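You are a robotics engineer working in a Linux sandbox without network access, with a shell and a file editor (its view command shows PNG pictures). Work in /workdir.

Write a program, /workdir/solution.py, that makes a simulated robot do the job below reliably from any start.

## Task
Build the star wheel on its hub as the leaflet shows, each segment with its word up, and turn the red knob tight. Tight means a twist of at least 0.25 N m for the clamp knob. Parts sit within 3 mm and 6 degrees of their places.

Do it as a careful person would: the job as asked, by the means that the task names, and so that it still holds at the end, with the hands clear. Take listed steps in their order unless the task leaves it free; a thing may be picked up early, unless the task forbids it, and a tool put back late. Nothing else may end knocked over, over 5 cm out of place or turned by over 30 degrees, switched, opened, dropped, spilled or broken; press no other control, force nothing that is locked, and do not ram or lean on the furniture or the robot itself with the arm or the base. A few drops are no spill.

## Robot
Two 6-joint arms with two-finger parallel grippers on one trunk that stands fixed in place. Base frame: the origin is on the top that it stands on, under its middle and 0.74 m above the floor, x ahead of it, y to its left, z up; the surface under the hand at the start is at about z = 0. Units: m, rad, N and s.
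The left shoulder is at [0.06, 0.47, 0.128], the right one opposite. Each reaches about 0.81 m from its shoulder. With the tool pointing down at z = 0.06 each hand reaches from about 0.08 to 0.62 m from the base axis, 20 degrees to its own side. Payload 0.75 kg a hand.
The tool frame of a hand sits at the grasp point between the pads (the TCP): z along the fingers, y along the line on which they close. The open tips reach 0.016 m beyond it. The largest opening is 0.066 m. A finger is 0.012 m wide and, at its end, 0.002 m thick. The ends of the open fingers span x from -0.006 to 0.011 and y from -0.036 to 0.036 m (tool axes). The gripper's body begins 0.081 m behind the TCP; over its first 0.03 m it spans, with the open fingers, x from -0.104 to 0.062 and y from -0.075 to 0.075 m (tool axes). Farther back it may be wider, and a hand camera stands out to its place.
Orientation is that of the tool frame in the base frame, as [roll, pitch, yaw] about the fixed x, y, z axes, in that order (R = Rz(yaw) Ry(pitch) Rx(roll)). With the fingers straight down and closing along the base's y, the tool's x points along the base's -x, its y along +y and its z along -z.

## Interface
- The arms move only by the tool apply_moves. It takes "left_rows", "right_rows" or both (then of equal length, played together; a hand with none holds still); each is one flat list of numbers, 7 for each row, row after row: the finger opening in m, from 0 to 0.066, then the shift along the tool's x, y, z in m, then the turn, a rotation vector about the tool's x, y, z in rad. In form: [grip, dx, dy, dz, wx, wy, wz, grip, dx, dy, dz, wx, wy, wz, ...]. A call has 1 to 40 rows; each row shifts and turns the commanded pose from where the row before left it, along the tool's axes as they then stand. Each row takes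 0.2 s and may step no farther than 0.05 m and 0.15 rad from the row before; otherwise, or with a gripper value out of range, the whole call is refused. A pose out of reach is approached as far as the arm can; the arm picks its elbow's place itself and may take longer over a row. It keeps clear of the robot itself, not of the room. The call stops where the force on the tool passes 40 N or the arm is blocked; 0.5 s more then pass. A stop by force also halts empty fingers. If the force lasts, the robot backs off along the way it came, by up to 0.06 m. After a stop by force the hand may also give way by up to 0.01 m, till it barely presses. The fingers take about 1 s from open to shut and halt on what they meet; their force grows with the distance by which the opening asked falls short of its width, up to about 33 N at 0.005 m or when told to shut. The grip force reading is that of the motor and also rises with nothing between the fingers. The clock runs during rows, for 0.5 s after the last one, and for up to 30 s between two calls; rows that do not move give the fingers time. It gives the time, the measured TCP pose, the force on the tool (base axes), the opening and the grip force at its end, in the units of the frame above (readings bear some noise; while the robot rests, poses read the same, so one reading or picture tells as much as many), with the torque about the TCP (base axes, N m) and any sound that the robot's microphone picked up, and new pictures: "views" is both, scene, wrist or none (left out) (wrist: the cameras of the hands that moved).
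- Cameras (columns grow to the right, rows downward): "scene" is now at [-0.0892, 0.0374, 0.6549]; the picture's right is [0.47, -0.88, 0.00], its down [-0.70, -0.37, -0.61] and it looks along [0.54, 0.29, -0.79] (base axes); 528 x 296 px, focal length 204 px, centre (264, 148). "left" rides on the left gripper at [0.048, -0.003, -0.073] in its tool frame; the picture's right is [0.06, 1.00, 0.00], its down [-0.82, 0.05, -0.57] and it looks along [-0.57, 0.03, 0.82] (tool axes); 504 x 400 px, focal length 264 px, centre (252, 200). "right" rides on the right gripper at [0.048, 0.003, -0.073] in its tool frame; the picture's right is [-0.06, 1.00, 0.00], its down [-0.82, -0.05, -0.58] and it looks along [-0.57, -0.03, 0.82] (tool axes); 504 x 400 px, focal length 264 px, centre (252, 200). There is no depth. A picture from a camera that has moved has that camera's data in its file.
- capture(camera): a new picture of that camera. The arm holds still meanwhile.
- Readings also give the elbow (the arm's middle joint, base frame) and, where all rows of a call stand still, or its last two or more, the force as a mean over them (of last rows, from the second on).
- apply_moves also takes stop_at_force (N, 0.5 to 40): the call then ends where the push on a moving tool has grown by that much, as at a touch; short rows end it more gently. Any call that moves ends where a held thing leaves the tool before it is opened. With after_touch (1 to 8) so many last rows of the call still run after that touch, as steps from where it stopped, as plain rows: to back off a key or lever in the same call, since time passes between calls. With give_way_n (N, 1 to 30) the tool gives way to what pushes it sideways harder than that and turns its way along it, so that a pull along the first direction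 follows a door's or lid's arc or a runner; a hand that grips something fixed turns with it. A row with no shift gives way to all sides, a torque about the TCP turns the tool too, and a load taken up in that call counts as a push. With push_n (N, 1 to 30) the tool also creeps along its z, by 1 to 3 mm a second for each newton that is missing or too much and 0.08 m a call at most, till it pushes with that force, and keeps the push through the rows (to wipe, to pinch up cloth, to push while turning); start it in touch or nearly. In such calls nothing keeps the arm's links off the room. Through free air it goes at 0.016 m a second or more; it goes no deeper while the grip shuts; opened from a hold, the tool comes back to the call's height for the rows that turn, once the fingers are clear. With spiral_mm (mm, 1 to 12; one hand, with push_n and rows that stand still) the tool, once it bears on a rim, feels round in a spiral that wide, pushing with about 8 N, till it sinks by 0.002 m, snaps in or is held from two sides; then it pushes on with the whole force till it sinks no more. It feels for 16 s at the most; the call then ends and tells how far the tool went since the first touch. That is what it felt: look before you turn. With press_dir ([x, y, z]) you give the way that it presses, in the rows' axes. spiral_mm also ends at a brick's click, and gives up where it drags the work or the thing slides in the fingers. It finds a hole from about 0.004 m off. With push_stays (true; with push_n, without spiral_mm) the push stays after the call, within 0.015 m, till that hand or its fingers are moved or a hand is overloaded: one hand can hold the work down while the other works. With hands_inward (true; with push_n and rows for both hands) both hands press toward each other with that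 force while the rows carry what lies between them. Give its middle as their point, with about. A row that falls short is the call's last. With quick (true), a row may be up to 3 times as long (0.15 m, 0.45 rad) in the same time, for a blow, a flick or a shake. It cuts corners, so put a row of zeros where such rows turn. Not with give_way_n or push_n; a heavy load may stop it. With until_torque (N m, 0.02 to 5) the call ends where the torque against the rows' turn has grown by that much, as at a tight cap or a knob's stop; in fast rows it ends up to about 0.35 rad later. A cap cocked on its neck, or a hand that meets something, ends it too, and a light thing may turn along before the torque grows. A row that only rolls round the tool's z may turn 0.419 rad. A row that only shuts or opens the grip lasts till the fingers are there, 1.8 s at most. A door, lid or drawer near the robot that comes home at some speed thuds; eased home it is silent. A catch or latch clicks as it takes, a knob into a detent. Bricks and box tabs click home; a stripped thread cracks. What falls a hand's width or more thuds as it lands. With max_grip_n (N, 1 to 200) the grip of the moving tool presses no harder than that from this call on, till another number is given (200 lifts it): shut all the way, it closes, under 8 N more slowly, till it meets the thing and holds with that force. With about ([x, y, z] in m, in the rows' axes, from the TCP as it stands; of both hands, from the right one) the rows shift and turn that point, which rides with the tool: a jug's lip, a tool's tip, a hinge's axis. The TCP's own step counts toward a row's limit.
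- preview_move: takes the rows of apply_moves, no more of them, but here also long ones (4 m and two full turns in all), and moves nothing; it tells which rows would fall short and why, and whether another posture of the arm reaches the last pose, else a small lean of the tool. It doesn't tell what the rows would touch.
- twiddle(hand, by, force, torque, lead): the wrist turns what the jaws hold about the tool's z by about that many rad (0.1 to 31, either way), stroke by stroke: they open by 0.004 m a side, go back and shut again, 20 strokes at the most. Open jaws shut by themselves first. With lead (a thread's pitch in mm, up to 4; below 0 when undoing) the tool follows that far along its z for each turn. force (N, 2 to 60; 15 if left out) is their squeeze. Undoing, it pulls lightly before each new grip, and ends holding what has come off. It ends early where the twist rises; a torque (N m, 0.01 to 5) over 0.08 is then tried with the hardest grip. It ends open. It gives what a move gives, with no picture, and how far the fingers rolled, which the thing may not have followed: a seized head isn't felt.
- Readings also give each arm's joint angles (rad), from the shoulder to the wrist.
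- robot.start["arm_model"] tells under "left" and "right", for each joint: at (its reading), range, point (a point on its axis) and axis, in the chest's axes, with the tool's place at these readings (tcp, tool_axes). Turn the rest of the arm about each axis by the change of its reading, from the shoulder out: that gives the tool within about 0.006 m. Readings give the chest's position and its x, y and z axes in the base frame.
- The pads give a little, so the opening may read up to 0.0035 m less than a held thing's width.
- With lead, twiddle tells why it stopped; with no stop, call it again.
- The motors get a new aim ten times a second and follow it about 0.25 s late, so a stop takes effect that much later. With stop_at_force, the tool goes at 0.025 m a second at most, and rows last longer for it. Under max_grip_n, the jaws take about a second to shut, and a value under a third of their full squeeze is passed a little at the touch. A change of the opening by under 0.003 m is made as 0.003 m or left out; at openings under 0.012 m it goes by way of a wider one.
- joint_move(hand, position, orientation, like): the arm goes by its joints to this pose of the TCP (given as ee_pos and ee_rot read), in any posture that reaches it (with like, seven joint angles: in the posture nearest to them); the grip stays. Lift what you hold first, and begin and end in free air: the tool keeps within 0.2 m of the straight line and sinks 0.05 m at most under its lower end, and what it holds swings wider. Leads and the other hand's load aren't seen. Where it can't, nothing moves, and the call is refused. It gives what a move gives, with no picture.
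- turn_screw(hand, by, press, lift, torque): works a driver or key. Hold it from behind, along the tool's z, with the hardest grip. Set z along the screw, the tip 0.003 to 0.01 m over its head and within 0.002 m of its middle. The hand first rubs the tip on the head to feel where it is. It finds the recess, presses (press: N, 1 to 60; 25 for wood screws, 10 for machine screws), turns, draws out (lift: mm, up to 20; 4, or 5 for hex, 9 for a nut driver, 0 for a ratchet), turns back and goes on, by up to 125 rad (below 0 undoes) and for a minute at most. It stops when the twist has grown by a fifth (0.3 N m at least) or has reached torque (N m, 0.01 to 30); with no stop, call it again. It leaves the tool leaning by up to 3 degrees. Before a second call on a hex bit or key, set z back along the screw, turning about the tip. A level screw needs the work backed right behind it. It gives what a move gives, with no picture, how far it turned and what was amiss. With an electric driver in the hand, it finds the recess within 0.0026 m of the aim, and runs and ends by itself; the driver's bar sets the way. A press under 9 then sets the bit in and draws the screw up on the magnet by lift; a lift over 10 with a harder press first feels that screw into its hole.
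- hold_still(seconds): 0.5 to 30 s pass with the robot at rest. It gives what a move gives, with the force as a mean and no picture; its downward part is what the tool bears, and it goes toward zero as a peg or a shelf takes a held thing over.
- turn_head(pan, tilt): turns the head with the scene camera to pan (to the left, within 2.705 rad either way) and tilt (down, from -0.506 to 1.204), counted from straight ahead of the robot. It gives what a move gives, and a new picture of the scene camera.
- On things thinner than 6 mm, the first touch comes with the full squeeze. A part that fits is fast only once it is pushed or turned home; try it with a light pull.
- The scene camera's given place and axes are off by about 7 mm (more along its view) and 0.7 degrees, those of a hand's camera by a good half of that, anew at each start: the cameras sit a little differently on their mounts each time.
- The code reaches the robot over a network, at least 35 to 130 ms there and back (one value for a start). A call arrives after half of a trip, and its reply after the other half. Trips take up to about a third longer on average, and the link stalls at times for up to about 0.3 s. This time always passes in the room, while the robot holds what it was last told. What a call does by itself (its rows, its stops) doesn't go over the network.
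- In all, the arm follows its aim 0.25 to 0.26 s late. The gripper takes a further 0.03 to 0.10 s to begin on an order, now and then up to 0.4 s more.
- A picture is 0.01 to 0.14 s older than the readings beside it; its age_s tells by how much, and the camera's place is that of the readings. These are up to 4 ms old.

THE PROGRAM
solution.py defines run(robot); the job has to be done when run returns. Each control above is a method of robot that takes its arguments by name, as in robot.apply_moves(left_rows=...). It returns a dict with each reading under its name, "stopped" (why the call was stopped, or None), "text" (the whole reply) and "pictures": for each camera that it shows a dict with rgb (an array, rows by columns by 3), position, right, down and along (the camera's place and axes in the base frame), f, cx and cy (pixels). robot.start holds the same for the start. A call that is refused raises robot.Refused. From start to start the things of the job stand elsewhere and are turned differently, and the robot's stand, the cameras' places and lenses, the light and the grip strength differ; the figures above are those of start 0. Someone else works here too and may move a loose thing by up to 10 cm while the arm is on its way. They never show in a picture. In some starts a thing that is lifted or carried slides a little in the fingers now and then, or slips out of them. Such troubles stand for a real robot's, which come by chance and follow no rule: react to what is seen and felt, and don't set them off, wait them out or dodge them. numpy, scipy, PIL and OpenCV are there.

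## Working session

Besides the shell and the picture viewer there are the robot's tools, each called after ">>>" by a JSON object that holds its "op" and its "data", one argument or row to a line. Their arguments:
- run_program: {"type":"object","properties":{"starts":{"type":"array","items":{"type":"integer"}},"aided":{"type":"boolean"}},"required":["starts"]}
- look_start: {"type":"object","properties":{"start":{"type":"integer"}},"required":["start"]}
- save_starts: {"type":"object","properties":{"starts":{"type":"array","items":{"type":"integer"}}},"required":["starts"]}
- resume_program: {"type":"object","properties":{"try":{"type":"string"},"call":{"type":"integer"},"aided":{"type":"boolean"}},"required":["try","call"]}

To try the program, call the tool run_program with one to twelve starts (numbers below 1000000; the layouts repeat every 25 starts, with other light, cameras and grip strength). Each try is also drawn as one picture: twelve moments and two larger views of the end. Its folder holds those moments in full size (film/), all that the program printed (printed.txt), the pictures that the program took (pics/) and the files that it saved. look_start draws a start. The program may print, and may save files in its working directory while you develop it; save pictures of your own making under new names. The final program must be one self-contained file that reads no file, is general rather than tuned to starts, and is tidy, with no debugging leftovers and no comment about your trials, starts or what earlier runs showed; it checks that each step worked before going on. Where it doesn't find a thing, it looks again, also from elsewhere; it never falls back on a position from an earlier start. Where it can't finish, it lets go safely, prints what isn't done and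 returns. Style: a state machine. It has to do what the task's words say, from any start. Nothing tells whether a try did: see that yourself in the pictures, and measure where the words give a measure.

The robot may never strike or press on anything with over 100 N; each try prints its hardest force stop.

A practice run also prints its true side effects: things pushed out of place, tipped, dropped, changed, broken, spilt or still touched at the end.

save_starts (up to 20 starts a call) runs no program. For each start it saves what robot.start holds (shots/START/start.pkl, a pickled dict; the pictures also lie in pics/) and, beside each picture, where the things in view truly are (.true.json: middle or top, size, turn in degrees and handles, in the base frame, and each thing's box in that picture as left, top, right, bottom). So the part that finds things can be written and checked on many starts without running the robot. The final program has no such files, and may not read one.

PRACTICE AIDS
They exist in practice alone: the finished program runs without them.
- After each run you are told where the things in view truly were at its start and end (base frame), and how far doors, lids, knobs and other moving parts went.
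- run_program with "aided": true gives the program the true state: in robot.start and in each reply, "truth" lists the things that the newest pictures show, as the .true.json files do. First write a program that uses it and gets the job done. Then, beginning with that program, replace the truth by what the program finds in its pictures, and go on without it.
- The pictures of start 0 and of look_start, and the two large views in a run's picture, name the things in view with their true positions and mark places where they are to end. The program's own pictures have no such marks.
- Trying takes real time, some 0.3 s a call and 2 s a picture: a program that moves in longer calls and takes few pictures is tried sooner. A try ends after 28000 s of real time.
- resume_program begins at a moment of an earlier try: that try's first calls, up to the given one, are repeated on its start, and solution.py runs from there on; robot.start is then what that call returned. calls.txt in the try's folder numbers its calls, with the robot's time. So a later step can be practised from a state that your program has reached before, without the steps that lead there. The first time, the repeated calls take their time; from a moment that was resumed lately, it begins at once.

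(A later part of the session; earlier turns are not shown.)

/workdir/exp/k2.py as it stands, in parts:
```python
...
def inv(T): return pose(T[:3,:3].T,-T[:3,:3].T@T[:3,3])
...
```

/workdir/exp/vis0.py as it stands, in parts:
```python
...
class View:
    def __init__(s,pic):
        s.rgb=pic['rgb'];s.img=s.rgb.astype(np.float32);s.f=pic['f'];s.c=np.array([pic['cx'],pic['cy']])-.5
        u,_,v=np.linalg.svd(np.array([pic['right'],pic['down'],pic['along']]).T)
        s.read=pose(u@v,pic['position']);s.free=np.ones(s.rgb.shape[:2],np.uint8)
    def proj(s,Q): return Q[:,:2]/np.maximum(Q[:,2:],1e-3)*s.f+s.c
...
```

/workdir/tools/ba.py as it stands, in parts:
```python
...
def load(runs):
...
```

View /workdir/view/a.png

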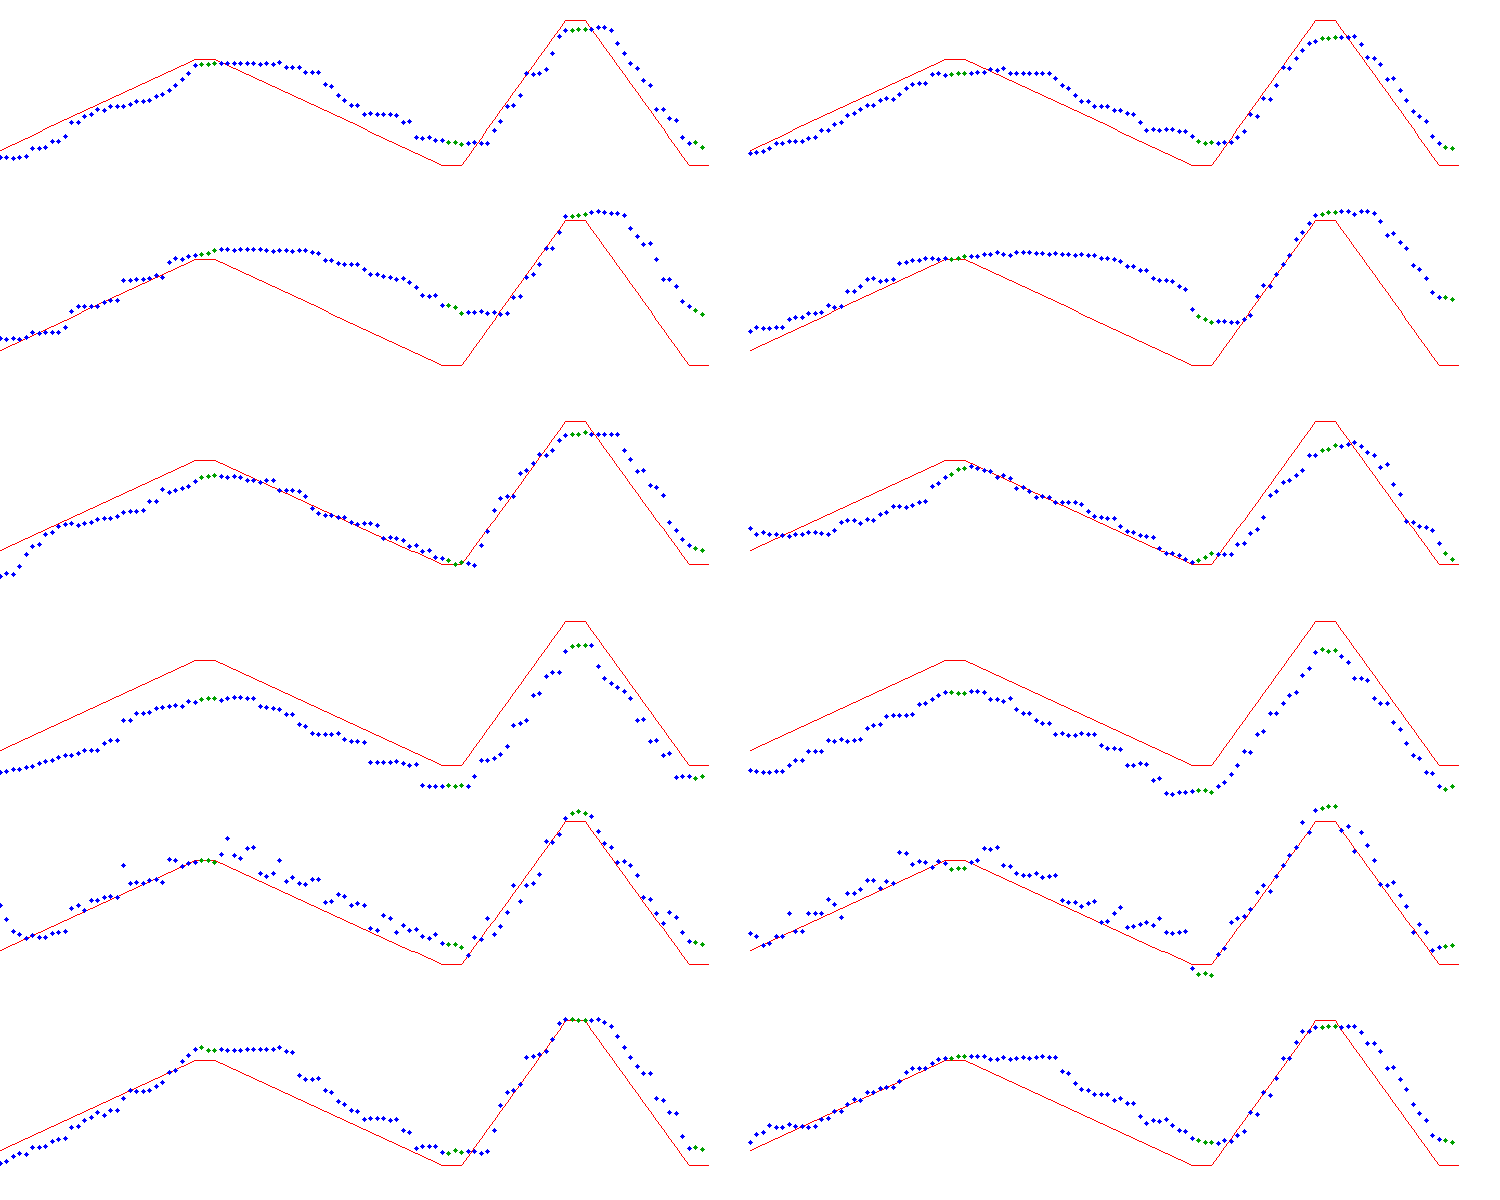

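```bash
cd /workdir; cat > src/10_math.py <<'E'
"""Builds the star wheel on its hub with the left arm and turns the clamp knob tight.

The scene camera finds the things roughly.  The hand camera measures them by their edges, and the same
measurements calibrate the arm.  Job, at the end of the file, is the state machine.
"""
import itertools

import cv2
import numpy as np
from scipy.spatial.transform import Rotation

PI = np.pi
UP = np.array([0.0, 0.0, 1.0])
DOWN = np.diag([-1.0, 1.0, -1.0])


# ---------------------------------------------------------------- poses

def rot_x(a):
    c, s = np.cos(a), np.sin(a)
    return np.array([[1.0, 0, 0], [0, c, -s], [0, s, c]])


def rot_y(a):
    c, s = np.cos(a), np.sin(a)
    return np.array([[c, 0, s], [0, 1.0, 0], [-s, 0, c]])


def rot_z(a):
    c, s = np.cos(a), np.sin(a)
    return np.array([[c, -s, 0], [s, c, 0], [0, 0, 1.0]])


def rot_matrix(vector):
    return cv2.Rodrigues(np.array(vector, float))[0]


def rot_vector(R):
    return Rotation.from_matrix(R).as_rotvec()


def pose(R=np.eye(3), p=(0, 0, 0)):
    T = np.eye(4)
    T[:3, :3], T[:3, 3] = R, p
    return T


def flat(x, y, yaw, z=0.0):
    return pose(rot_z(yaw), (x, y, z))


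def inverse(T):
    return pose(T[:3, :3].T, -T[:3, :3].T @ T[:3, 3])


def moved(T, dx=0.0, dy=0.0, dz=0.0):
    return pose(T[:3, :3], T[:3, 3] + (dx, dy, dz))


def apply(T, points):
    return points @ T[:3, :3].T + T[:3, 3]


def from_step(step):
    return pose(rot_matrix(step[3:]), step[:3])


def to_step(T):
    return np.r_[T[:3, 3], rot_vector(T[:3, :3])]


def adjoint(T):
    """Carries a small step (shift, turn) from the frame T into the frame that T is given in."""
    x, y, z = T[:3, 3]
    A = np.zeros((6, 6))
    A[:3, :3] = A[3:, 3:] = T[:3, :3]
    A[:3, 3:] = np.array([[0, -z, y], [z, 0, -x], [-y, x, 0]]) @ T[:3, :3]
    return A


def heading(v):
    return np.arctan2(v[1], v[0])


def polar(r, a):
    return np.stack([r * np.cos(a), r * np.sin(a)], -1)


def length(v):
    return np.sqrt(np.sum(np.square(v), -1))


def at_height(xy, z):
    return np.column_stack([xy, np.broadcast_to(z, len(xy))])


# ---------------------------------------------------------------- the left arm's kinematics

SHOULDER = np.array([0.06, 0.47, 0.128])
UPPER_ARM = np.array([0.05955, 0.0, 0.3])
FOREARM, HAND = 0.3, 0.2
JOINT_LOW = np.array([-3.0, -1.75, 0.33, -3.0, 0.15, -3.0])
JOINT_HIGH = np.array([3.0, 1.19, 3.05, 3.0, 2.15, 3.0])


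def chain(q):
    """The tool's pose, and each joint's place and axis."""
    waist = rot_z(-q[0])
    fore = waist @ rot_y(q[1] + q[2])
    rolled = fore @ rot_z(-q[3])
    R = rolled @ rot_y(q[4]) @ rot_z(-q[5])
    elbow = SHOULDER + waist @ rot_y(q[1]) @ UPPER_ARM
    wrist = elbow + FOREARM * fore[:, 2]
    places = np.array([SHOULDER, SHOULDER, elbow, wrist, wrist, wrist])
    axes = np.array([-UP, waist[:, 1], waist[:, 1], -fore[:, 2], rolled[:, 1], -R[:, 2]])
    return pose(R, wrist + HAND * R[:, 2]), places, axes


def forward(q):
    return chain(q)[0]


def solve_joints(T):
    """Joint angles for a tool pose, elbow up; None if it is too far away."""
    w = T[:3, 3] - HAND * T[:3, 2] - SHOULDER
    upper, crank = length(UPPER_ARM), np.arctan2(UPPER_ARM[0], UPPER_ARM[2])
    c = (w @ w - upper ** 2 - FOREARM ** 2) / (2 * upper * FOREARM)
    if abs(c) > 1:
        return None
    bend = np.arccos(c)
    lean = np.arctan2(length(w[:2]), w[2]) - np.arctan2(FOREARM * np.sin(bend), upper + FOREARM * c)
    M = (rot_z(heading(w)) @ rot_y(lean + bend)).T @ T[:3, :3]
    return np.array([-heading(w), lean - crank, bend + crank, -np.arctan2(M[1, 2], M[0, 2]),
                     np.arccos(np.clip(M[2, 2], -1, 1)), -np.arctan2(M[2, 1], -M[2, 0])])


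def jacobian(q, point):
    """How a point that rides with the tool shifts, and how the tool turns, with each joint."""
    _, places, axes = chain(q)
    return np.vstack([np.cross(axes, point - places).T, axes.T])

E
cat > src/20_shapes.py <<'E'

# ---------------------------------------------------------------- shapes of the things
# A thing's frame has z up from its underside; a wheel part has its origin on the wheel's axis, x outward.

FOCAL = 264.0
SKIN = 0.0003


def slab_span(points, rays, z0, z1):
    """The stretch (0 to 1) of each ray that runs between two heights."""
    rise = np.where(np.abs(rays[:, 2]) < 1e-9, 1e-9, rays[:, 2])
    a, b = (z0 + SKIN - points[:, 2]) / rise, (z1 - SKIN - points[:, 2]) / rise
    return np.clip(np.minimum(a, b), 0, 1), np.clip(np.maximum(a, b), 0, 1)


def rim_edges(xy, normal, z0, z1, eye, both=True):
    """Points and directions on the two rims of an upright wall, where they show as separate edges."""
    near, far = (z1, z0) if eye[2] > (z0 + z1) / 2 else (z0, z1)
    tangent = at_height(normal[:, ::-1] * (-1, 1), 0.0)
    wall = np.sum((eye[:2] - xy) * normal, 1) * (z1 - z0) * FOCAL / length(eye - at_height(xy, near)) ** 2
    first, second = (wall < 0.3) | (wall > 2.7), (wall > 2.7) & both
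    return [(at_height(xy[first], near), tangent[first]), (at_height(xy[second], far), tangent[second])]


def slab_distance(sideways, z, z0, z1):
    upward = np.maximum(z0 - z, z - z1)
    return np.hypot(np.maximum(sideways, 0), np.maximum(upward, 0)) + np.minimum(np.maximum(sideways, upward), 0)


class Prism:
    """An outline (anticlockwise) drawn up from z0 to z1, with round holes."""
    CELL, HALF = 0.0004, 320

    def __init__(self, outline, z0, z1, holes=()):
        self.outline, self.z0, self.z1 = outline, z0, z1
        side = np.roll(outline, -1, 0) - outline
        self.middles, self.normals = outline + side / 2, side[:, ::-1] * (1, -1) / length(side)[:, None]
        ring = polar(1.0, np.arange(10) * PI / 5)
        self.hole_rims = np.reshape([np.array(hole) + HOLE_RADIUS * ring for hole in holes], (-1, 2))
        self.hole_ways = at_height(np.tile(ring[:, ::-1] * (1, -1), (len(holes), 1)), 0.0)
        mask = np.zeros((2 * self.HALF, 2 * self.HALF), np.uint8)
        cv2.fillPoly(mask, [np.round((outline / self.CELL + self.HALF) * 16).astype(np.int32)], 1, shift=4)
        outside, inside = (cv2.distanceTransform(m, cv2.DIST_L2, 5) for m in (1 - mask, mask))
        self.field = (outside - inside) * self.CELL

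    def sideways(self, xy):
        cell = np.clip(np.round(xy / self.CELL) + self.HALF, 0, 2 * self.HALF - 1).astype(int)
        return self.field[cell[..., 1], cell[..., 0]]

    def distance(self, points):
        return slab_distance(self.sideways(points[..., :2]), points[..., 2], self.z0, self.z1)

    def edges(self, eye):
        facing = np.sum((eye[:2] - self.middles) * self.normals, 1) > 0
        corners = self.outline[facing != np.roll(facing, 1)]
        heights = np.linspace(self.z0, self.z1, 3 + int((self.z1 - self.z0) / 0.005))[1:-1]
        found = rim_edges(self.middles, self.normals, self.z0, self.z1, eye)
        found += [(at_height(corners, z), np.tile(UP, (len(corners), 1))) for z in heights]
        if not self.z0 < eye[2] < self.z1:
            found.append((at_height(self.hole_rims, self.z1 if eye[2] > self.z0 else self.z0), self.hole_ways))
        return found

    def hides(self, points, eye):
        rays = eye - points
        t0, t1 = slab_span(points, rays, self.z0, self.z1)
        t = t0[:, None] + (t1 - t0)[:, None] * np.linspace(0, 1, 12)
        return (t1 > t0) & (self.sideways(points[:, None, :2] + t[..., None] * rays[:, None, :2]).min(1) < -0.0007)


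class Rods:
    """Equal upright cylinders, with so many edge points on each flank and on each rim."""

    def __init__(self, radius, z0, z1, flank, rim, centres=((0.0, 0.0),), both_rims=True):
        self.radius, self.z0, self.z1, self.centres = radius, z0, z1, np.array(centres)
        self.heights, self.both_rims = np.linspace(z0, z1, 2 * flank + 1)[1::2], both_rims
        self.ring = polar(1.0, np.linspace(0, 2 * PI, rim, endpoint=False))

    def distance(self, points):
        sideways = length(points[..., None, :2] - self.centres).min(-1) - self.radius
        return slab_distance(sideways, points[..., 2], self.z0, self.z1)

    def edges(self, eye):
        normals = np.tile(self.ring, (len(self.centres), 1))
        rims = np.repeat(self.centres, len(self.ring), 0) + self.radius * normals
        found = rim_edges(rims, normals, self.z0, self.z1, eye, self.both_rims)
        away = eye[:2] - self.centres
        seen = length(away) > max(1.2 * self.radius, 0.12 * abs(eye[2] - self.z1))
        for sign in (1, -1):
            angles = heading(away[seen].T) + sign * np.arccos(self.radius / length(away[seen]))
            xy = np.repeat(self.centres[seen] + polar(self.radius, angles), len(self.heights), 0)
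            found.append((at_height(xy, np.tile(self.heights, seen.sum())), np.tile(UP, (len(xy), 1))))
        return found

    def hides(self, points, eye):
        rays = eye - points
        t0, t1 = slab_span(points, rays, self.z0, self.z1)
        start, run = points[None, :, :2] - self.centres[:, None], rays[:, :2]
        t = np.clip(-np.sum(start * run, -1) / (np.sum(run * run, 1) + 1e-12), t0, t1)
        return (t1 > t0) & (length(start + t[..., None] * run).min(0) < self.radius - SKIN)


def line(a, b, n):
    return np.linspace(a, b, n, endpoint=False)


def arc(radius, a0, a1, n, centre=(0.0, 0.0)):
    return polar(radius, line(a0, a1, n)) + centre


def sector(rim, tip, n, corner, notch):
    """Closes half of a rim by its radial side and the notch round the post, and mirrors it."""
    half = np.vstack([rim, line(tip, corner, n), line(corner, notch, 3), line(notch, (notch[0], 0), 2)])
    return np.vstack([half, [(notch[0], 0)], (half * (1, -1))[:0:-1]])


def segment_outline(pocket_radius):
    pocket, span = polar(POCKET_CIRCLE, PI / 6), 1.0355
    mouth = np.arccos((WHEEL_RADIUS ** 2 + POCKET_CIRCLE ** 2 - pocket_radius ** 2) / (2 * WHEEL_RADIUS * POCKET_CIRCLE))
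    first, last = (heading(polar(WHEEL_RADIUS, PI / 6 + a) - pocket) for a in (-mouth, mouth))
    rim = np.vstack([arc(WHEEL_RADIUS, 0, PI / 6 - mouth, 9), arc(pocket_radius, first, last - 2 * PI, 16, pocket),
                     arc(WHEEL_RADIUS, PI / 6 + mouth, span, 8)])
    return sector(rim, polar(WHEEL_RADIUS, span), 20, (0.0082, 0.0123), (0.014, 0.005))


def knob_outline():
    a = np.arange(48) * PI / 24
    return polar(0.0195 - 0.00144 * np.cos(6 * a), a)


WHEEL_RADIUS, POCKET_CIRCLE, HOLE_RADIUS = 0.0741, 0.0702, 0.00325
HOLES = ((0.032, 0.01425), (0.032, -0.01425))
PINS = [(rot_z(k * 2 * PI / 3) @ (*hole, 0))[:2] for k in range(3) for hole in HOLES]
PIN_TOP, THREAD_TOP = 0.0815, 0.092
SEAT = {"green": 0.022, "spacer": 0.036, "white": 0.064, "knob": 0.076}
SOLIDS = {
    "green": [Prism(segment_outline(0.01915), 0, 0.014, HOLES)],
    "white": [Prism(segment_outline(0.0115), 0, 0.012, HOLES)],
    "spacer": [Prism(sector(arc(0.0458, 0, 0.727, 14), polar(0.0458, 0.727), 11, (0.0152, 0.0134), (0.0196, 0.0047)),
                     0, 0.028, HOLES)],
    "hub": [Rods(0.0488, 0, 0.022, 0, 72, both_rims=False), Rods(0.008, 0.022, 0.0725, 10, 12),
            Rods(0.0049, 0.0725, 0.0915, 5, 12), Rods(0.0029, 0.022, 0.078, 10, 0, PINS),
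            Rods(0.0017, 0.078, PIN_TOP, 0, 6, PINS, both_rims=False)],
    "knob": [Rods(0.0287, 0, 0.0041, 0, 48), Rods(0.0095, 0.0041, 0.021, 3, 0), Prism(knob_outline(), 0.021, 0.034)],
}
MIDDLE = {"green": (0.041, 0, 0.007), "white": (0.041, 0, 0.006), "spacer": (0.031, 0, 0.014),
          "hub": (0, 0, 0.03), "knob": (0, 0, 0.017)}
EXTENT = {"green": 0.072, "white": 0.072, "spacer": 0.037, "hub": 0.065, "knob": 0.034}
PERIOD = {"green": 2 * PI, "white": 2 * PI, "spacer": 2 * PI, "hub": 2 * PI / 3, "knob": PI / 3}


def middle(kind, T):
    return apply(T, np.array(MIDDLE[kind]))

E
cat > src/30_vision.py <<'E'

# ---------------------------------------------------------------- edges in pictures

class View:
    """One picture.  Bodies are given to it as (kind, pose in the camera's frame)."""

    def __init__(self, picture):
        self.rgb = picture["rgb"].astype(np.float32)
        self.f, self.centre = picture["f"], np.array([picture["cx"], picture["cy"]]) - 0.5
        axes = np.column_stack([picture["right"], picture["down"], picture["along"]])
        self.camera = pose(Rotation.from_matrix(axes).as_matrix(), picture["position"])
        self.free = np.zeros(self.rgb.shape[:2], np.uint8)
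        self.free[3:-3, 3:-3] = 1
        self.joints = self.field = None

    def project(self, points):
        return points[..., :2] / np.maximum(points[..., 2:], 0.01) * self.f + self.centre

    def lookup(self, image, uv):
        cell = np.clip(np.round(uv), 0, np.array(image.shape[1::-1]) - 1).astype(int)
        return image[cell[..., 1], cell[..., 0]]

    def normals(self, T, points, ways):
        """Where edge points lie in the picture, their normals there, and how long a millimetre of edge looks."""
        uv = self.project(apply(T, points))
        run = self.project(apply(T, points + 0.001 * ways)) - uv
        size = length(run) + 1e-9
        return uv, run[:, ::-1] * (1, -1) / size[:, None], size

    def visible_edges(self, members, T, others=(), framed=True):
        """Edge points and directions, in the frame T, of bodies that are fixed in that frame."""
        points, ways = [], []
        for kind, place in members:
            eye = inverse(T @ place)[:3, 3]
            for solid in SOLIDS[kind]:
                for p, w in solid.edges(eye):
                    points.append(apply(place, p))
                    ways.append(w @ place[:3, :3].T)
        points, ways = np.vstack(points), np.vstack(ways)
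        uv, _, size = self.normals(T, points, ways)
        keep = (size > 0.04 * np.median(size)) & ((self.lookup(self.free, uv) > 0) | (not framed))
        points, ways = points[keep], ways[keep]
        for kind, place in [(kind, T @ place) for kind, place in members] + list(others):
            seen, centre = apply(T, points), middle(kind, place)
            if np.any(length(np.cross(seen, centre)) < EXTENT[kind] * length(seen)):
                local, eye = apply(inverse(place), seen), inverse(place)[:3, 3]
                keep = ~np.any([solid.hides(local, eye) for solid in SOLIDS[kind]], 0)
                points, ways = points[keep], ways[keep]
        return points, ways

    def edge_candidates(self, uv, normal, reach):
        """The offsets and strengths of the three strongest edges along each normal."""
        offsets = np.arange(-reach - 1.5, reach + 1.6, 0.5)
        profile = 0
        for k in (-1, 0, 1):
            grid = (uv + k * normal[:, ::-1] * (-1, 1))[:, None] + offsets[:, None] * normal[:, None]
            profile += cv2.remap(self.rgb, grid.astype(np.float32), None, cv2.INTER_LINEAR,
                                 borderMode=cv2.BORDER_REPLICATE) / 3
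        step = length(profile[:, 4:] + profile[:, 3:-1] - profile[:, 1:-3] - profile[:, :-4]) / 2
        a, b, c = step[:, :-2], step[:, 1:-1], step[:, 2:]
        strength = np.where((b >= a) & (b > c) & (b > 10), b, 0)
        peaks = offsets[3:-3] + 0.25 * (a - c) / np.minimum(a - 2 * b + c, -1e-6)
        best = np.argsort(-strength, 1)[:, :3]
        return np.take_along_axis(peaks, best, 1), np.take_along_axis(strength, best, 1)

    def sensitivity(self, T, points, normal):
        """How far each edge moves along its normal with a small step of the frame T."""
        seen = apply(T, points)
        slope = np.column_stack([normal, -np.sum(normal * seen[:, :2], 1) / seen[:, 2]]) * self.f / seen[:, 2:]
        slope = slope @ T[:3, :3]
        return np.hstack([slope, np.cross(points, slope)])

    def fit(self, members, guess, spread, others=(), reach=10):
        """Fits bodies to the edges, given a guess of their frame and its covariance."""
        T, prior = guess, np.linalg.inv(spread)
        for reach in [r for r in (16, 10, 7, 4, 3, 3) if r <= reach]:
            points, ways = self.visible_edges(members, T, others)
            if len(points) < 20:
                return Fit(guess, np.zeros((6, 6)), 0, 0.0)
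            uv, normal, _ = self.normals(T, points, ways)
            offsets, strengths = self.edge_candidates(uv, normal, reach)
            trust, rows = strengths / (strengths + 25), np.arange(len(points))
            for width in np.array([0.45, 0.35, 0.27]) * reach:
                misses = offsets - np.sum((self.project(apply(T, points)) - uv) * normal, 1)[:, None]
                pick = np.argmax(trust / (1 + (misses / (2 * width)) ** 2), 1)
                miss = misses[rows, pick]
                weight = trust[rows, pick] / (1 + (miss / width) ** 2) ** 2 / (0.5 + width) ** 2
                J = self.sensitivity(T, points, normal)
                information = J.T @ (J * weight[:, None])
                pull = J.T @ (weight * miss)
                step = np.linalg.solve(information + prior, pull - prior @ to_step(inverse(guess) @ T))
                T = T @ from_step(step)
        hits = np.any((np.abs(misses) < 1.0) & (strengths > 0), 1)
        unbiased = np.linalg.solve(information + 0.01 * prior, pull) - step
        return Fit(T, information, int(hits.sum()), hits.mean(), unbiased)

    def edge_field(self):
        """Each pixel's edge direction (doubled angle) and distinctness, as a complex number."""
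        if self.field is None:
            smooth = cv2.GaussianBlur(self.rgb, (0, 0), 1.0)
            gradient = sum((cv2.Sobel(c, -1, 1, 0) + 1j * cv2.Sobel(c, -1, 0, 1)) ** 2 for c in cv2.split(smooth))
            gradient *= self.free / (np.abs(gradient) + 45.0 ** 2)
            self.field = cv2.GaussianBlur(gradient.real, (0, 0), 1.3) + 1j * cv2.GaussianBlur(gradient.imag, (0, 0), 1.3)
        return self.field

    def sweep(self, members, guesses, radius, step):
        """The best match among world poses, each also shifted over the table by up to radius."""
        grid = np.arange(-round(radius / step), round(radius / step) + 1) * step
        shifts = at_height(np.array(list(itertools.product(grid, grid))), 0.0)
        shifts = shifts[length(shifts) <= radius + step / 2]
        seen_shifts, to_camera = (shifts @ self.camera[:3, :3]).astype(np.float32), inverse(self.camera)
        best = (-1.0, guesses[0])
        for guess in guesses:
            T = to_camera @ guess
            points, ways = self.visible_edges(members, T, framed=False)
            normal = self.normals(T, points, ways)[1]
            uv = self.project(apply(T, points).astype(np.float32) + seen_shifts[:, None])
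            scores = (self.lookup(self.edge_field(), uv) @ (normal @ (1, -1j)) ** 2).real / max(len(points), 1)
            if scores.max() > best[0]:
                best = (scores.max(), moved(guess, *shifts[scores.argmax()]))
        return best


class Fit:
    """A fitted pose, what the picture tells about it, and how many of the edge points were met."""

    def __init__(self, T, information, hits, share, unbiased=np.zeros(6)):
        self.T, self.information, self.hits, self.share = T, information, hits, share
        self.measured = T @ from_step(unbiased)

E
cat > src/40_world.py <<'E'

# ---------------------------------------------------------------- where things are, and how the arm errs

MOUNT = pose(rot_matrix((-0.4898, -0.4607, 1.4589)), (0.0477, -0.0028, -0.0731))
FLAT_STEPS = [0, 1, 5]
PICTURE_NOISE = np.diag(np.square([0.0003] * 3 + [0.002] * 3))


class Survey:
    """Least squares over all sightings, for the places of things on the table and for the arm's errors:
    joint offsets (6), sag of the joints under the hand's weight (6) and the camera's seat (6)."""
    EXPECTED = np.array([0] * 6 + [0, 0.007, 0.007, 0.02, 0.035, 0] + [0] * 6)
    SPREAD = np.array([0.025] * 6 + [1e-5, 0.01, 0.01, 0.03, 0.03, 1e-5] + [0.003] * 3 + [0.007] * 3)
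    PLACE_SPREAD = np.array([0.03, 0.03, 0.3])

    def __init__(self):
        self.errors, self.places, self.sightings = self.EXPECTED.copy(), [], []
        self.covariance = np.diag(self.SPREAD ** 2)

    @staticmethod
    def levers(q):
        T = forward(q)
        return -jacobian(q, T[:3, 3] - 0.1 * T[:3, 2])[2]

    def joint_errors(self, q):
        return self.errors[:6] + self.errors[6:12] * self.levers(q)

    def mount(self):
        return MOUNT @ from_step(self.errors[12:])

    def tool(self, q):
        return forward(q + self.joint_errors(q))

    def joints(self, T):
        """The readings at which the tool truly has the pose T; None if the arm can't take it."""
        q = solve_joints(T)
        if q is not None:
            q = q - self.joint_errors(q)
        return q if q is not None and np.all((q > JOINT_LOW) & (q < JOINT_HIGH)) else None

    def camera(self, q, levers):
        """The camera's pose, and its step in the base frame with each error."""
        T, places, axes = chain(q + self.errors[:6] + self.errors[6:12] * levers)
        T = T @ self.mount()
        turns = np.vstack([np.cross(places, axes).T, axes.T])
        return T, np.hstack([turns, turns * levers, adjoint(T)])

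    def add_place(self, T):
        self.places.append(T)
        self.covariance = np.pad(self.covariance, (0, 3))
        self.covariance[-3:, -3:] = np.diag(self.PLACE_SPREAD ** 2)
        return len(self.places) - 1

    def model(self, camera, index):
        """A place in the camera's frame, its derivatives, and the unknowns that these belong to."""
        T, steps = camera
        J = np.hstack([-adjoint(inverse(self.places[index])) @ steps, np.eye(6)[:, FLAT_STEPS]])
        first = len(self.errors) + 3 * index
        return inverse(T) @ self.places[index], J, np.r_[:len(self.errors), first:first + 3]

    def predict(self, q, index):
        T, J, unknowns = self.model(self.camera(q, self.levers(q)), index)
        return T, J @ self.covariance[np.ix_(unknowns, unknowns)] @ J.T + PICTURE_NOISE

    def add_sighting(self, q, index, fit):
        information = np.linalg.solve(np.eye(6) + fit.information @ PICTURE_NOISE, fit.information)
        self.sightings.append((tuple(q), self.levers(q), index, inverse(fit.measured), information))

    def solve(self, rounds=2):
        n = len(self.errors)
        for _ in range(rounds):
            H = np.diag(np.r_[self.SPREAD, np.tile(self.PLACE_SPREAD, len(self.places))] ** -2.0)
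            pull = np.zeros(len(H))
            pull[:n] = (self.EXPECTED - self.errors) / self.SPREAD ** 2
            cameras = {}
            for age, (q, levers, index, measured, information) in enumerate(reversed(self.sightings)):
                if q not in cameras:
                    cameras[q] = self.camera(np.array(q), levers)
                T, J, unknowns = self.model(cameras[q], index)
                miss = to_step(measured @ T)
                settled = age > 0 or _ > 0
                weighted = J.T @ information / (1 + settled * (miss @ information @ miss) / 20)
                H[np.ix_(unknowns, unknowns)] += weighted @ J
                pull[unknowns] -= weighted @ miss
            self.covariance = np.linalg.inv(H)
            step = self.covariance @ pull
            self.errors += step[:n]
            self.places = [T @ flat(*d) for T, d in zip(self.places, step[n:].reshape(-1, 3))]

E
cat > tools/common.py <<'E'
import glob,pickle,json,sys,time,os
def _load(parts):
    for f in sorted(glob.glob('/workdir/src/*.py')):
        if int(os.path.basename(f)[:2])<=parts: exec(compile(open(f).read(),f,'exec'),globals())
_load(int(os.environ.get('UPTO',89)))
np.set_printoptions(precision=4,suppress=True,linewidth=200)
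def kind_of(n):
    for k,v in(('green star','green'),('white star','white'),('spacer','spacer'),('wheel hub','hub'),('clamp','knob')):
        if k in n: return v
def truepose(t):
    k=kind_of(t['name']);y=np.radians(t['yaw']-(0 if k=='knob' else 90));off={'green':.0411,'white':.0411,'spacer':.0306}.get(k,0)
    return flat(t['centre'][0]-off*np.cos(y),t['centre'][1]-off*np.sin(y),y,t['foot_top_z'][0])
def readT(r): return pose(Rotation.from_euler('xyz',r['left_ee_rot']).as_matrix(),r['left_ee_pos'])
def loadlog(run): return pickle.load(open(sorted(glob.glob(f'/workdir/runs/{run}*'))[0]+'/log.pkl','rb'))
def big(v,z=2): return cv2.resize(v.rgb.astype(np.uint8),None,fx=z,fy=z,interpolation=cv2.INTER_CUBIC)
def dots(o,uv,z=2,col=(255,0,255)):
    for p in uv: cv2.circle(o,tuple(np.round(((p+.5)*z-.5)*8).astype(int)),8,col,-1,cv2.LINE_AA,3)
def tile(ims,n,f='/workdir/view/a.png'):
    h=max(i.shape[0] for i in ims);w=max(i.shape[1] for i in ims)
    ims=[np.pad(i,((0,h-i.shape[0]),(0,w-i.shape[1]),(0,0))) for i in ims]
    while len(ims)%n: ims.append(ims[0]*0)
    cv2.imwrite(f,np.vstack([np.hstack(ims[r*n:r*n+n]) for r in range(len(ims)//n)])[...,::-1])
E
cat > tools/t8.py <<'E'
from common import *
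V=[]
for run,upto in [('004',99),('005',40),('006',30)]:
    L=loadlog(run)
    for t,r in L[:upto]:
        if 'left_ee_pos' in r: last=r
        if 'left' in r.get('pictures',{}) and t not in('leaf','grip'):
            v=View(r['pictures']['left']);sh=(0.066-last['left_width'])/2*2700
            for poly in([(0,158),(170+sh,128),(176+sh,158),(76+sh*1.8,400),(0,400)],[(504,180),(344-sh,138),(335-sh,168),(416-sh*1.8,400),(504,400)]):
                cv2.fillPoly(v.free,[np.array(poly,np.int32)],0)
            q=solve_joints(readT(last))
            if q is None or np.abs(q-np.array(last['left_joint angles'])[[0,1,3,4,5,6]]).max()>.05: print('skip',q,last['left_joint angles']);continue
            v.joints=q;V.append(v)
things=[t for t in L[0][1]['truth'] if kind_of(t['name'])]
S=Survey();rng=np.random.default_rng(0)
K=[kind_of(t['name']) for t in things];seen=[0]*len(K)
for t in things: S.add_place(truepose(t)@flat(*rng.normal(0,.005,2),0))
for vi,v in enumerate(V):
    q=v.joints;out=[];t0=time.time()
    for i in sorted(range(len(K)),key=lambda i:(-min(seen[i],1),K[i] in('hub','knob'))):
        k=K[i];v.camera=S.tool(q)@S.mount();T,C=S.predict(q,i);m=[(k,np.eye(4))]
        oth=[(K[j],inverse(v.camera)@S.places[j]) for j in range(len(K)) if j!=i]
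        n=len(v.visible_edges(m,T,oth)[0]);N=len(v.visible_edges(m,T,framed=False)[0])
        if n<(0.4 if seen[i] else 0.75)*N or length(middle(k,T))>.38: continue
        sc=0
        if not seen[i]:
            c=middle(k,S.places[i]);mm=np.array(MIDDLE[k])*(1,1,0)
            G=[flat(c[0],c[1],a)@pose(p=-mm) for a in np.arange(0,PERIOD[k],PI/30)]
            sc,G=v.sweep(m,G,.03,.003);S.places[i]=G;T,C=S.predict(q,i)
        f=v.fit(m,T,C,oth,10 if seen[i]<2 else 7)
        out.append(f'{k}{i}:{sc:.2f},{f.hits},{f.share:.2f}')
        if f.share>.55: S.add_sighting(q,i,f);S.solve();seen[i]+=1
    print(vi,round(time.time()-t0,1),*out,'|',np.sqrt(np.diag(S.covariance)[12:15]).round(4))
print((S.errors*1000).reshape(3,6).round(1))
for t,P in zip(things,S.places):
    k=kind_of(t['name']);print(k,((middle(k,P)-middle(k,truepose(t)))*1000).round(1),np.degrees((heading((inverse(truepose(t))@P)[:,0])+PERIOD[k]/2)%PERIOD[k]-PERIOD[k]/2).round(1))
chi=[]
for q,lv,i,ms,I in S.sightings:
    e=to_step(ms@S.model(S.camera(np.array(q),lv),i)[0]);chi.append(e@I@e)
print(np.percentile(chi,[10,50,90,100]))
pickle.dump(S.errors,open('/workdir/view/err0.pkl','wb'))
E
python3 tools/t8.py
```

```text
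0 0.2 green4:0.57,124,0.99 | [0.003  0.003  0.0029]
1 0.4 green4:0.00,37,1.00 spacer5:0.56,117,0.97 green7:0.56,143,0.99 | [0.003  0.0029 0.0028]
2 0.2 green4:0.00,140,0.99 spacer5:0.00,102,0.86 hub0:0.43,223,0.91 | [0.003  0.0026 0.0027]
3 0.1 green4:0.00,147,0.99 green7:0.00,191,0.99 | [0.003  0.0024 0.0017]
4 0.2 white9:0.64,157,0.93 | [0.0029 0.0024 0.0016]
5 0.4 spacer5:0.00,94,0.92 white9:0.00,162,0.93 spacer2:0.53,96,0.95 spacer8:0.49,86,0.84 knob10:0.59,77,0.88 | [0.0029 0.0023 0.0014]
6 0.0 green4:0.00,120,0.99 | [0.0029 0.0022 0.0014]
7 0.1 spacer2:0.00,120,1.00 spacer8:0.00,101,0.89 hub0:0.00,220,0.95 knob10:0.00,42,0.79 | [0.0004 0.0005 0.0011]
8 0.1 spacer2:0.00,114,0.97 spacer8:0.00,116,0.97 hub0:0.00,239,0.92 | [0.0004 0.0004 0.0005]
9 0.1 spacer2:0.00,85,1.00 spacer5:0.00,106,0.90 white9:0.00,97,0.92 hub0:0.00,222,0.96 | [0.0004 0.0003 0.0005]
10 0.1 spacer2:0.00,80,0.98 spacer5:0.00,60,0.98 spacer8:0.00,76,1.00 hub0:0.00,250,0.94 | [0.0004 0.0003 0.0004]
11 0.1 spacer8:0.00,68,0.93 white9:0.00,140,0.93 hub0:0.00,215,0.93 knob10:0.00,57,0.69 | [0.0004 0.0003 0.0004]
12 0.1 spacer2:0.00,103,1.00 hub0:0.00,218,0.89 knob10:0.00,79,0.79 | [0.0004 0.0003 0.0003]
13 0.1 green4:0.00,123,1.00 spacer5:0.00,102,0.88 hub0:0.00,204,0.89 knob10:0.00,36,0.78 | [0.0004 0.0003 0.0003]
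14 0.1 spacer5:0.00,106,0.94 green7:0.00,78,1.00 hub0:0.00,214,0.90 | [0.0004 0.0002 0.0003]
15 0.1 spacer5:0.00,104,0.90 green7:0.00,159,1.00 hub0:0.00,217,0.94 | [0.0004 0.0002 0.0003]
16 0.1 spacer5:0.00,108,0.94 green7:0.00,147,0.99 hub0:0.00,226,0.88 knob10:0.00,83,0.93 | [0.0003 0.0002 0.0003]
17 0.2 green4:0.00,182,0.99 spacer5:0.00,56,0.92 green7:0.00,134,0.99 spacer8:0.00,98,0.97 hub0:0.00,218,0.95 | [0.0003 0.0002 0.0002]
18 0.1 green4:0.00,172,0.99 spacer5:0.00,113,0.93 green7:0.00,121,0.99 hub0:0.00,215,0.89 | [0.0003 0.0002 0.0002]
19 0.4 spacer5:0.00,114,0.94 hub0:0.00,191,0.82 knob10:0.00,32,0.67 white6:0.57,174,0.99 | [0.0003 0.0002 0.0002]
20 0.2 spacer5:0.00,111,0.96 white6:0.00,166,0.97 hub0:0.00,177,0.83 knob10:0.00,45,0.87 | [0.0003 0.0002 0.0002]
21 0.1 green4:0.00,140,1.00 green7:0.00,164,0.99 | [0.0003 0.0002 0.0002]
22 0.1 green4:0.00,142,0.98 green7:0.00,120,0.99 | [0.0003 0.0002 0.0002]
23 0.1 green4:0.00,150,0.99 spacer5:0.00,119,0.96 hub0:0.00,233,0.92 | [0.0003 0.0002 0.0002]
24 0.0 green4:0.00,120,0.99 | [0.0003 0.0002 0.0002]
25 0.1 spacer2:0.00,80,1.00 white6:0.00,175,0.97 | [0.0003 0.0002 0.0002]
26 0.2 spacer2:0.00,104,0.92 spacer5:0.00,84,0.90 spacer8:0.00,88,0.97 white9:0.00,133,0.97 knob10:0.00,89,0.86 | [0.0003 0.0001 0.0002]
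27 0.1 spacer2:0.00,112,0.95 | [0.0003 0.0001 0.0002]
28 0.2 white3:0.63,143,0.97 | [0.0003 0.0001 0.0002]
29 0.1 spacer2:0.00,48,1.00 white3:0.00,157,0.97 white6:0.00,110,0.96 | [0.0003 0.0001 0.0002]
30 0.1 white3:0.00,167,0.89 | [0.0003 0.0001 0.0002]
31 0.1 knob10:0.00,92,0.99 | [0.0003 0.0001 0.0002]
32 0.1 spacer5:0.00,89,0.95 white9:0.00,84,0.89 knob10:0.00,74,0.81 | [0.0003 0.0001 0.0002]
33 0.1 white9:0.00,82,0.98 knob10:0.00,86,0.77 | [0.0003 0.0001 0.0002]
34 0.1 white6:0.00,60,0.94 white9:0.00,115,0.97 knob10:0.00,63,0.51 | [0.0003 0.0001 0.0002]
[[  0.    5.4  -7.8 -19.6  14.8   6.2]
 [  0.    0.2  -3.7  18.2  16.3  -0. ]
 [ -1.3   3.1  -0.7  -3.6  -5.3  -3.9]]
hub [0.5 3.2 0. ] 0.5
green [-1.   3.1  0. ] 0.0
spacer [1.4 2.3 0. ] 0.4
white [2.9 2.5 0. ] 0.1
green [-0.4  2.4  0. ] 0.8
spacer [0.4 3.  0. ] 0.5
white [2.7 2.9 0. ] -0.1
green [-0.6  3.7  0. ] 0.1
spacer [1.2 1.5 0. ] -0.0
white [2.2 3.9 0. ] 0.3
knob [1.4 3.2 0. ] 0.2
[0.22   0.7674 1.7017 9.7555]
```

```bash
cd /workdir; cat > tools/t9.py <<'E'
from common import *
S=Survey();S.errors=pickle.load(open('view/err0.pkl','rb'));M=S.mount()
L=loadlog('006');P=[]
for t,r in L:
    if 'left_width' in r: w=r['left_width']
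    if t=='grip': P.append((w,View(r['pictures']['left'])))
    if t=='leaf': p0=(w,View(r['pictures']['left']))
P=[p0]+P
for t,r in loadlog('005'):
    if 'left_width' in r: w=r['left_width']
    if t=='shut' and 'pictures' in r and r['pictures']: P.append((w,View(r['pictures']['left'])))
ims=[]
for w,v in [P[0],P[2],P[4],P[-1]]:
    o=big(v);o=(255*(o/255.)**.5).astype(np.uint8);print(w)
    for sg,col in((-1,(255,0,255)),(1,(0,255,255))):
        g=np.array([(x,sg*w/2,z) for x in np.arange(-.03,.031,.005) for z in np.arange(.016,-.05,-.01)])
        dots(o,v.project(apply(inverse(M),g)),col=col)
        g=np.array([(0,sg*w/2,z) for z in np.arange(.016,-.05,-.002)])
        dots(o,v.project(apply(inverse(M),g)),col=(255,255,0))
    ims.append(o)
tile(ims,2)
E
python3 tools/t9.py
```

```text
0.0659
0.04
0.02
0.0
```

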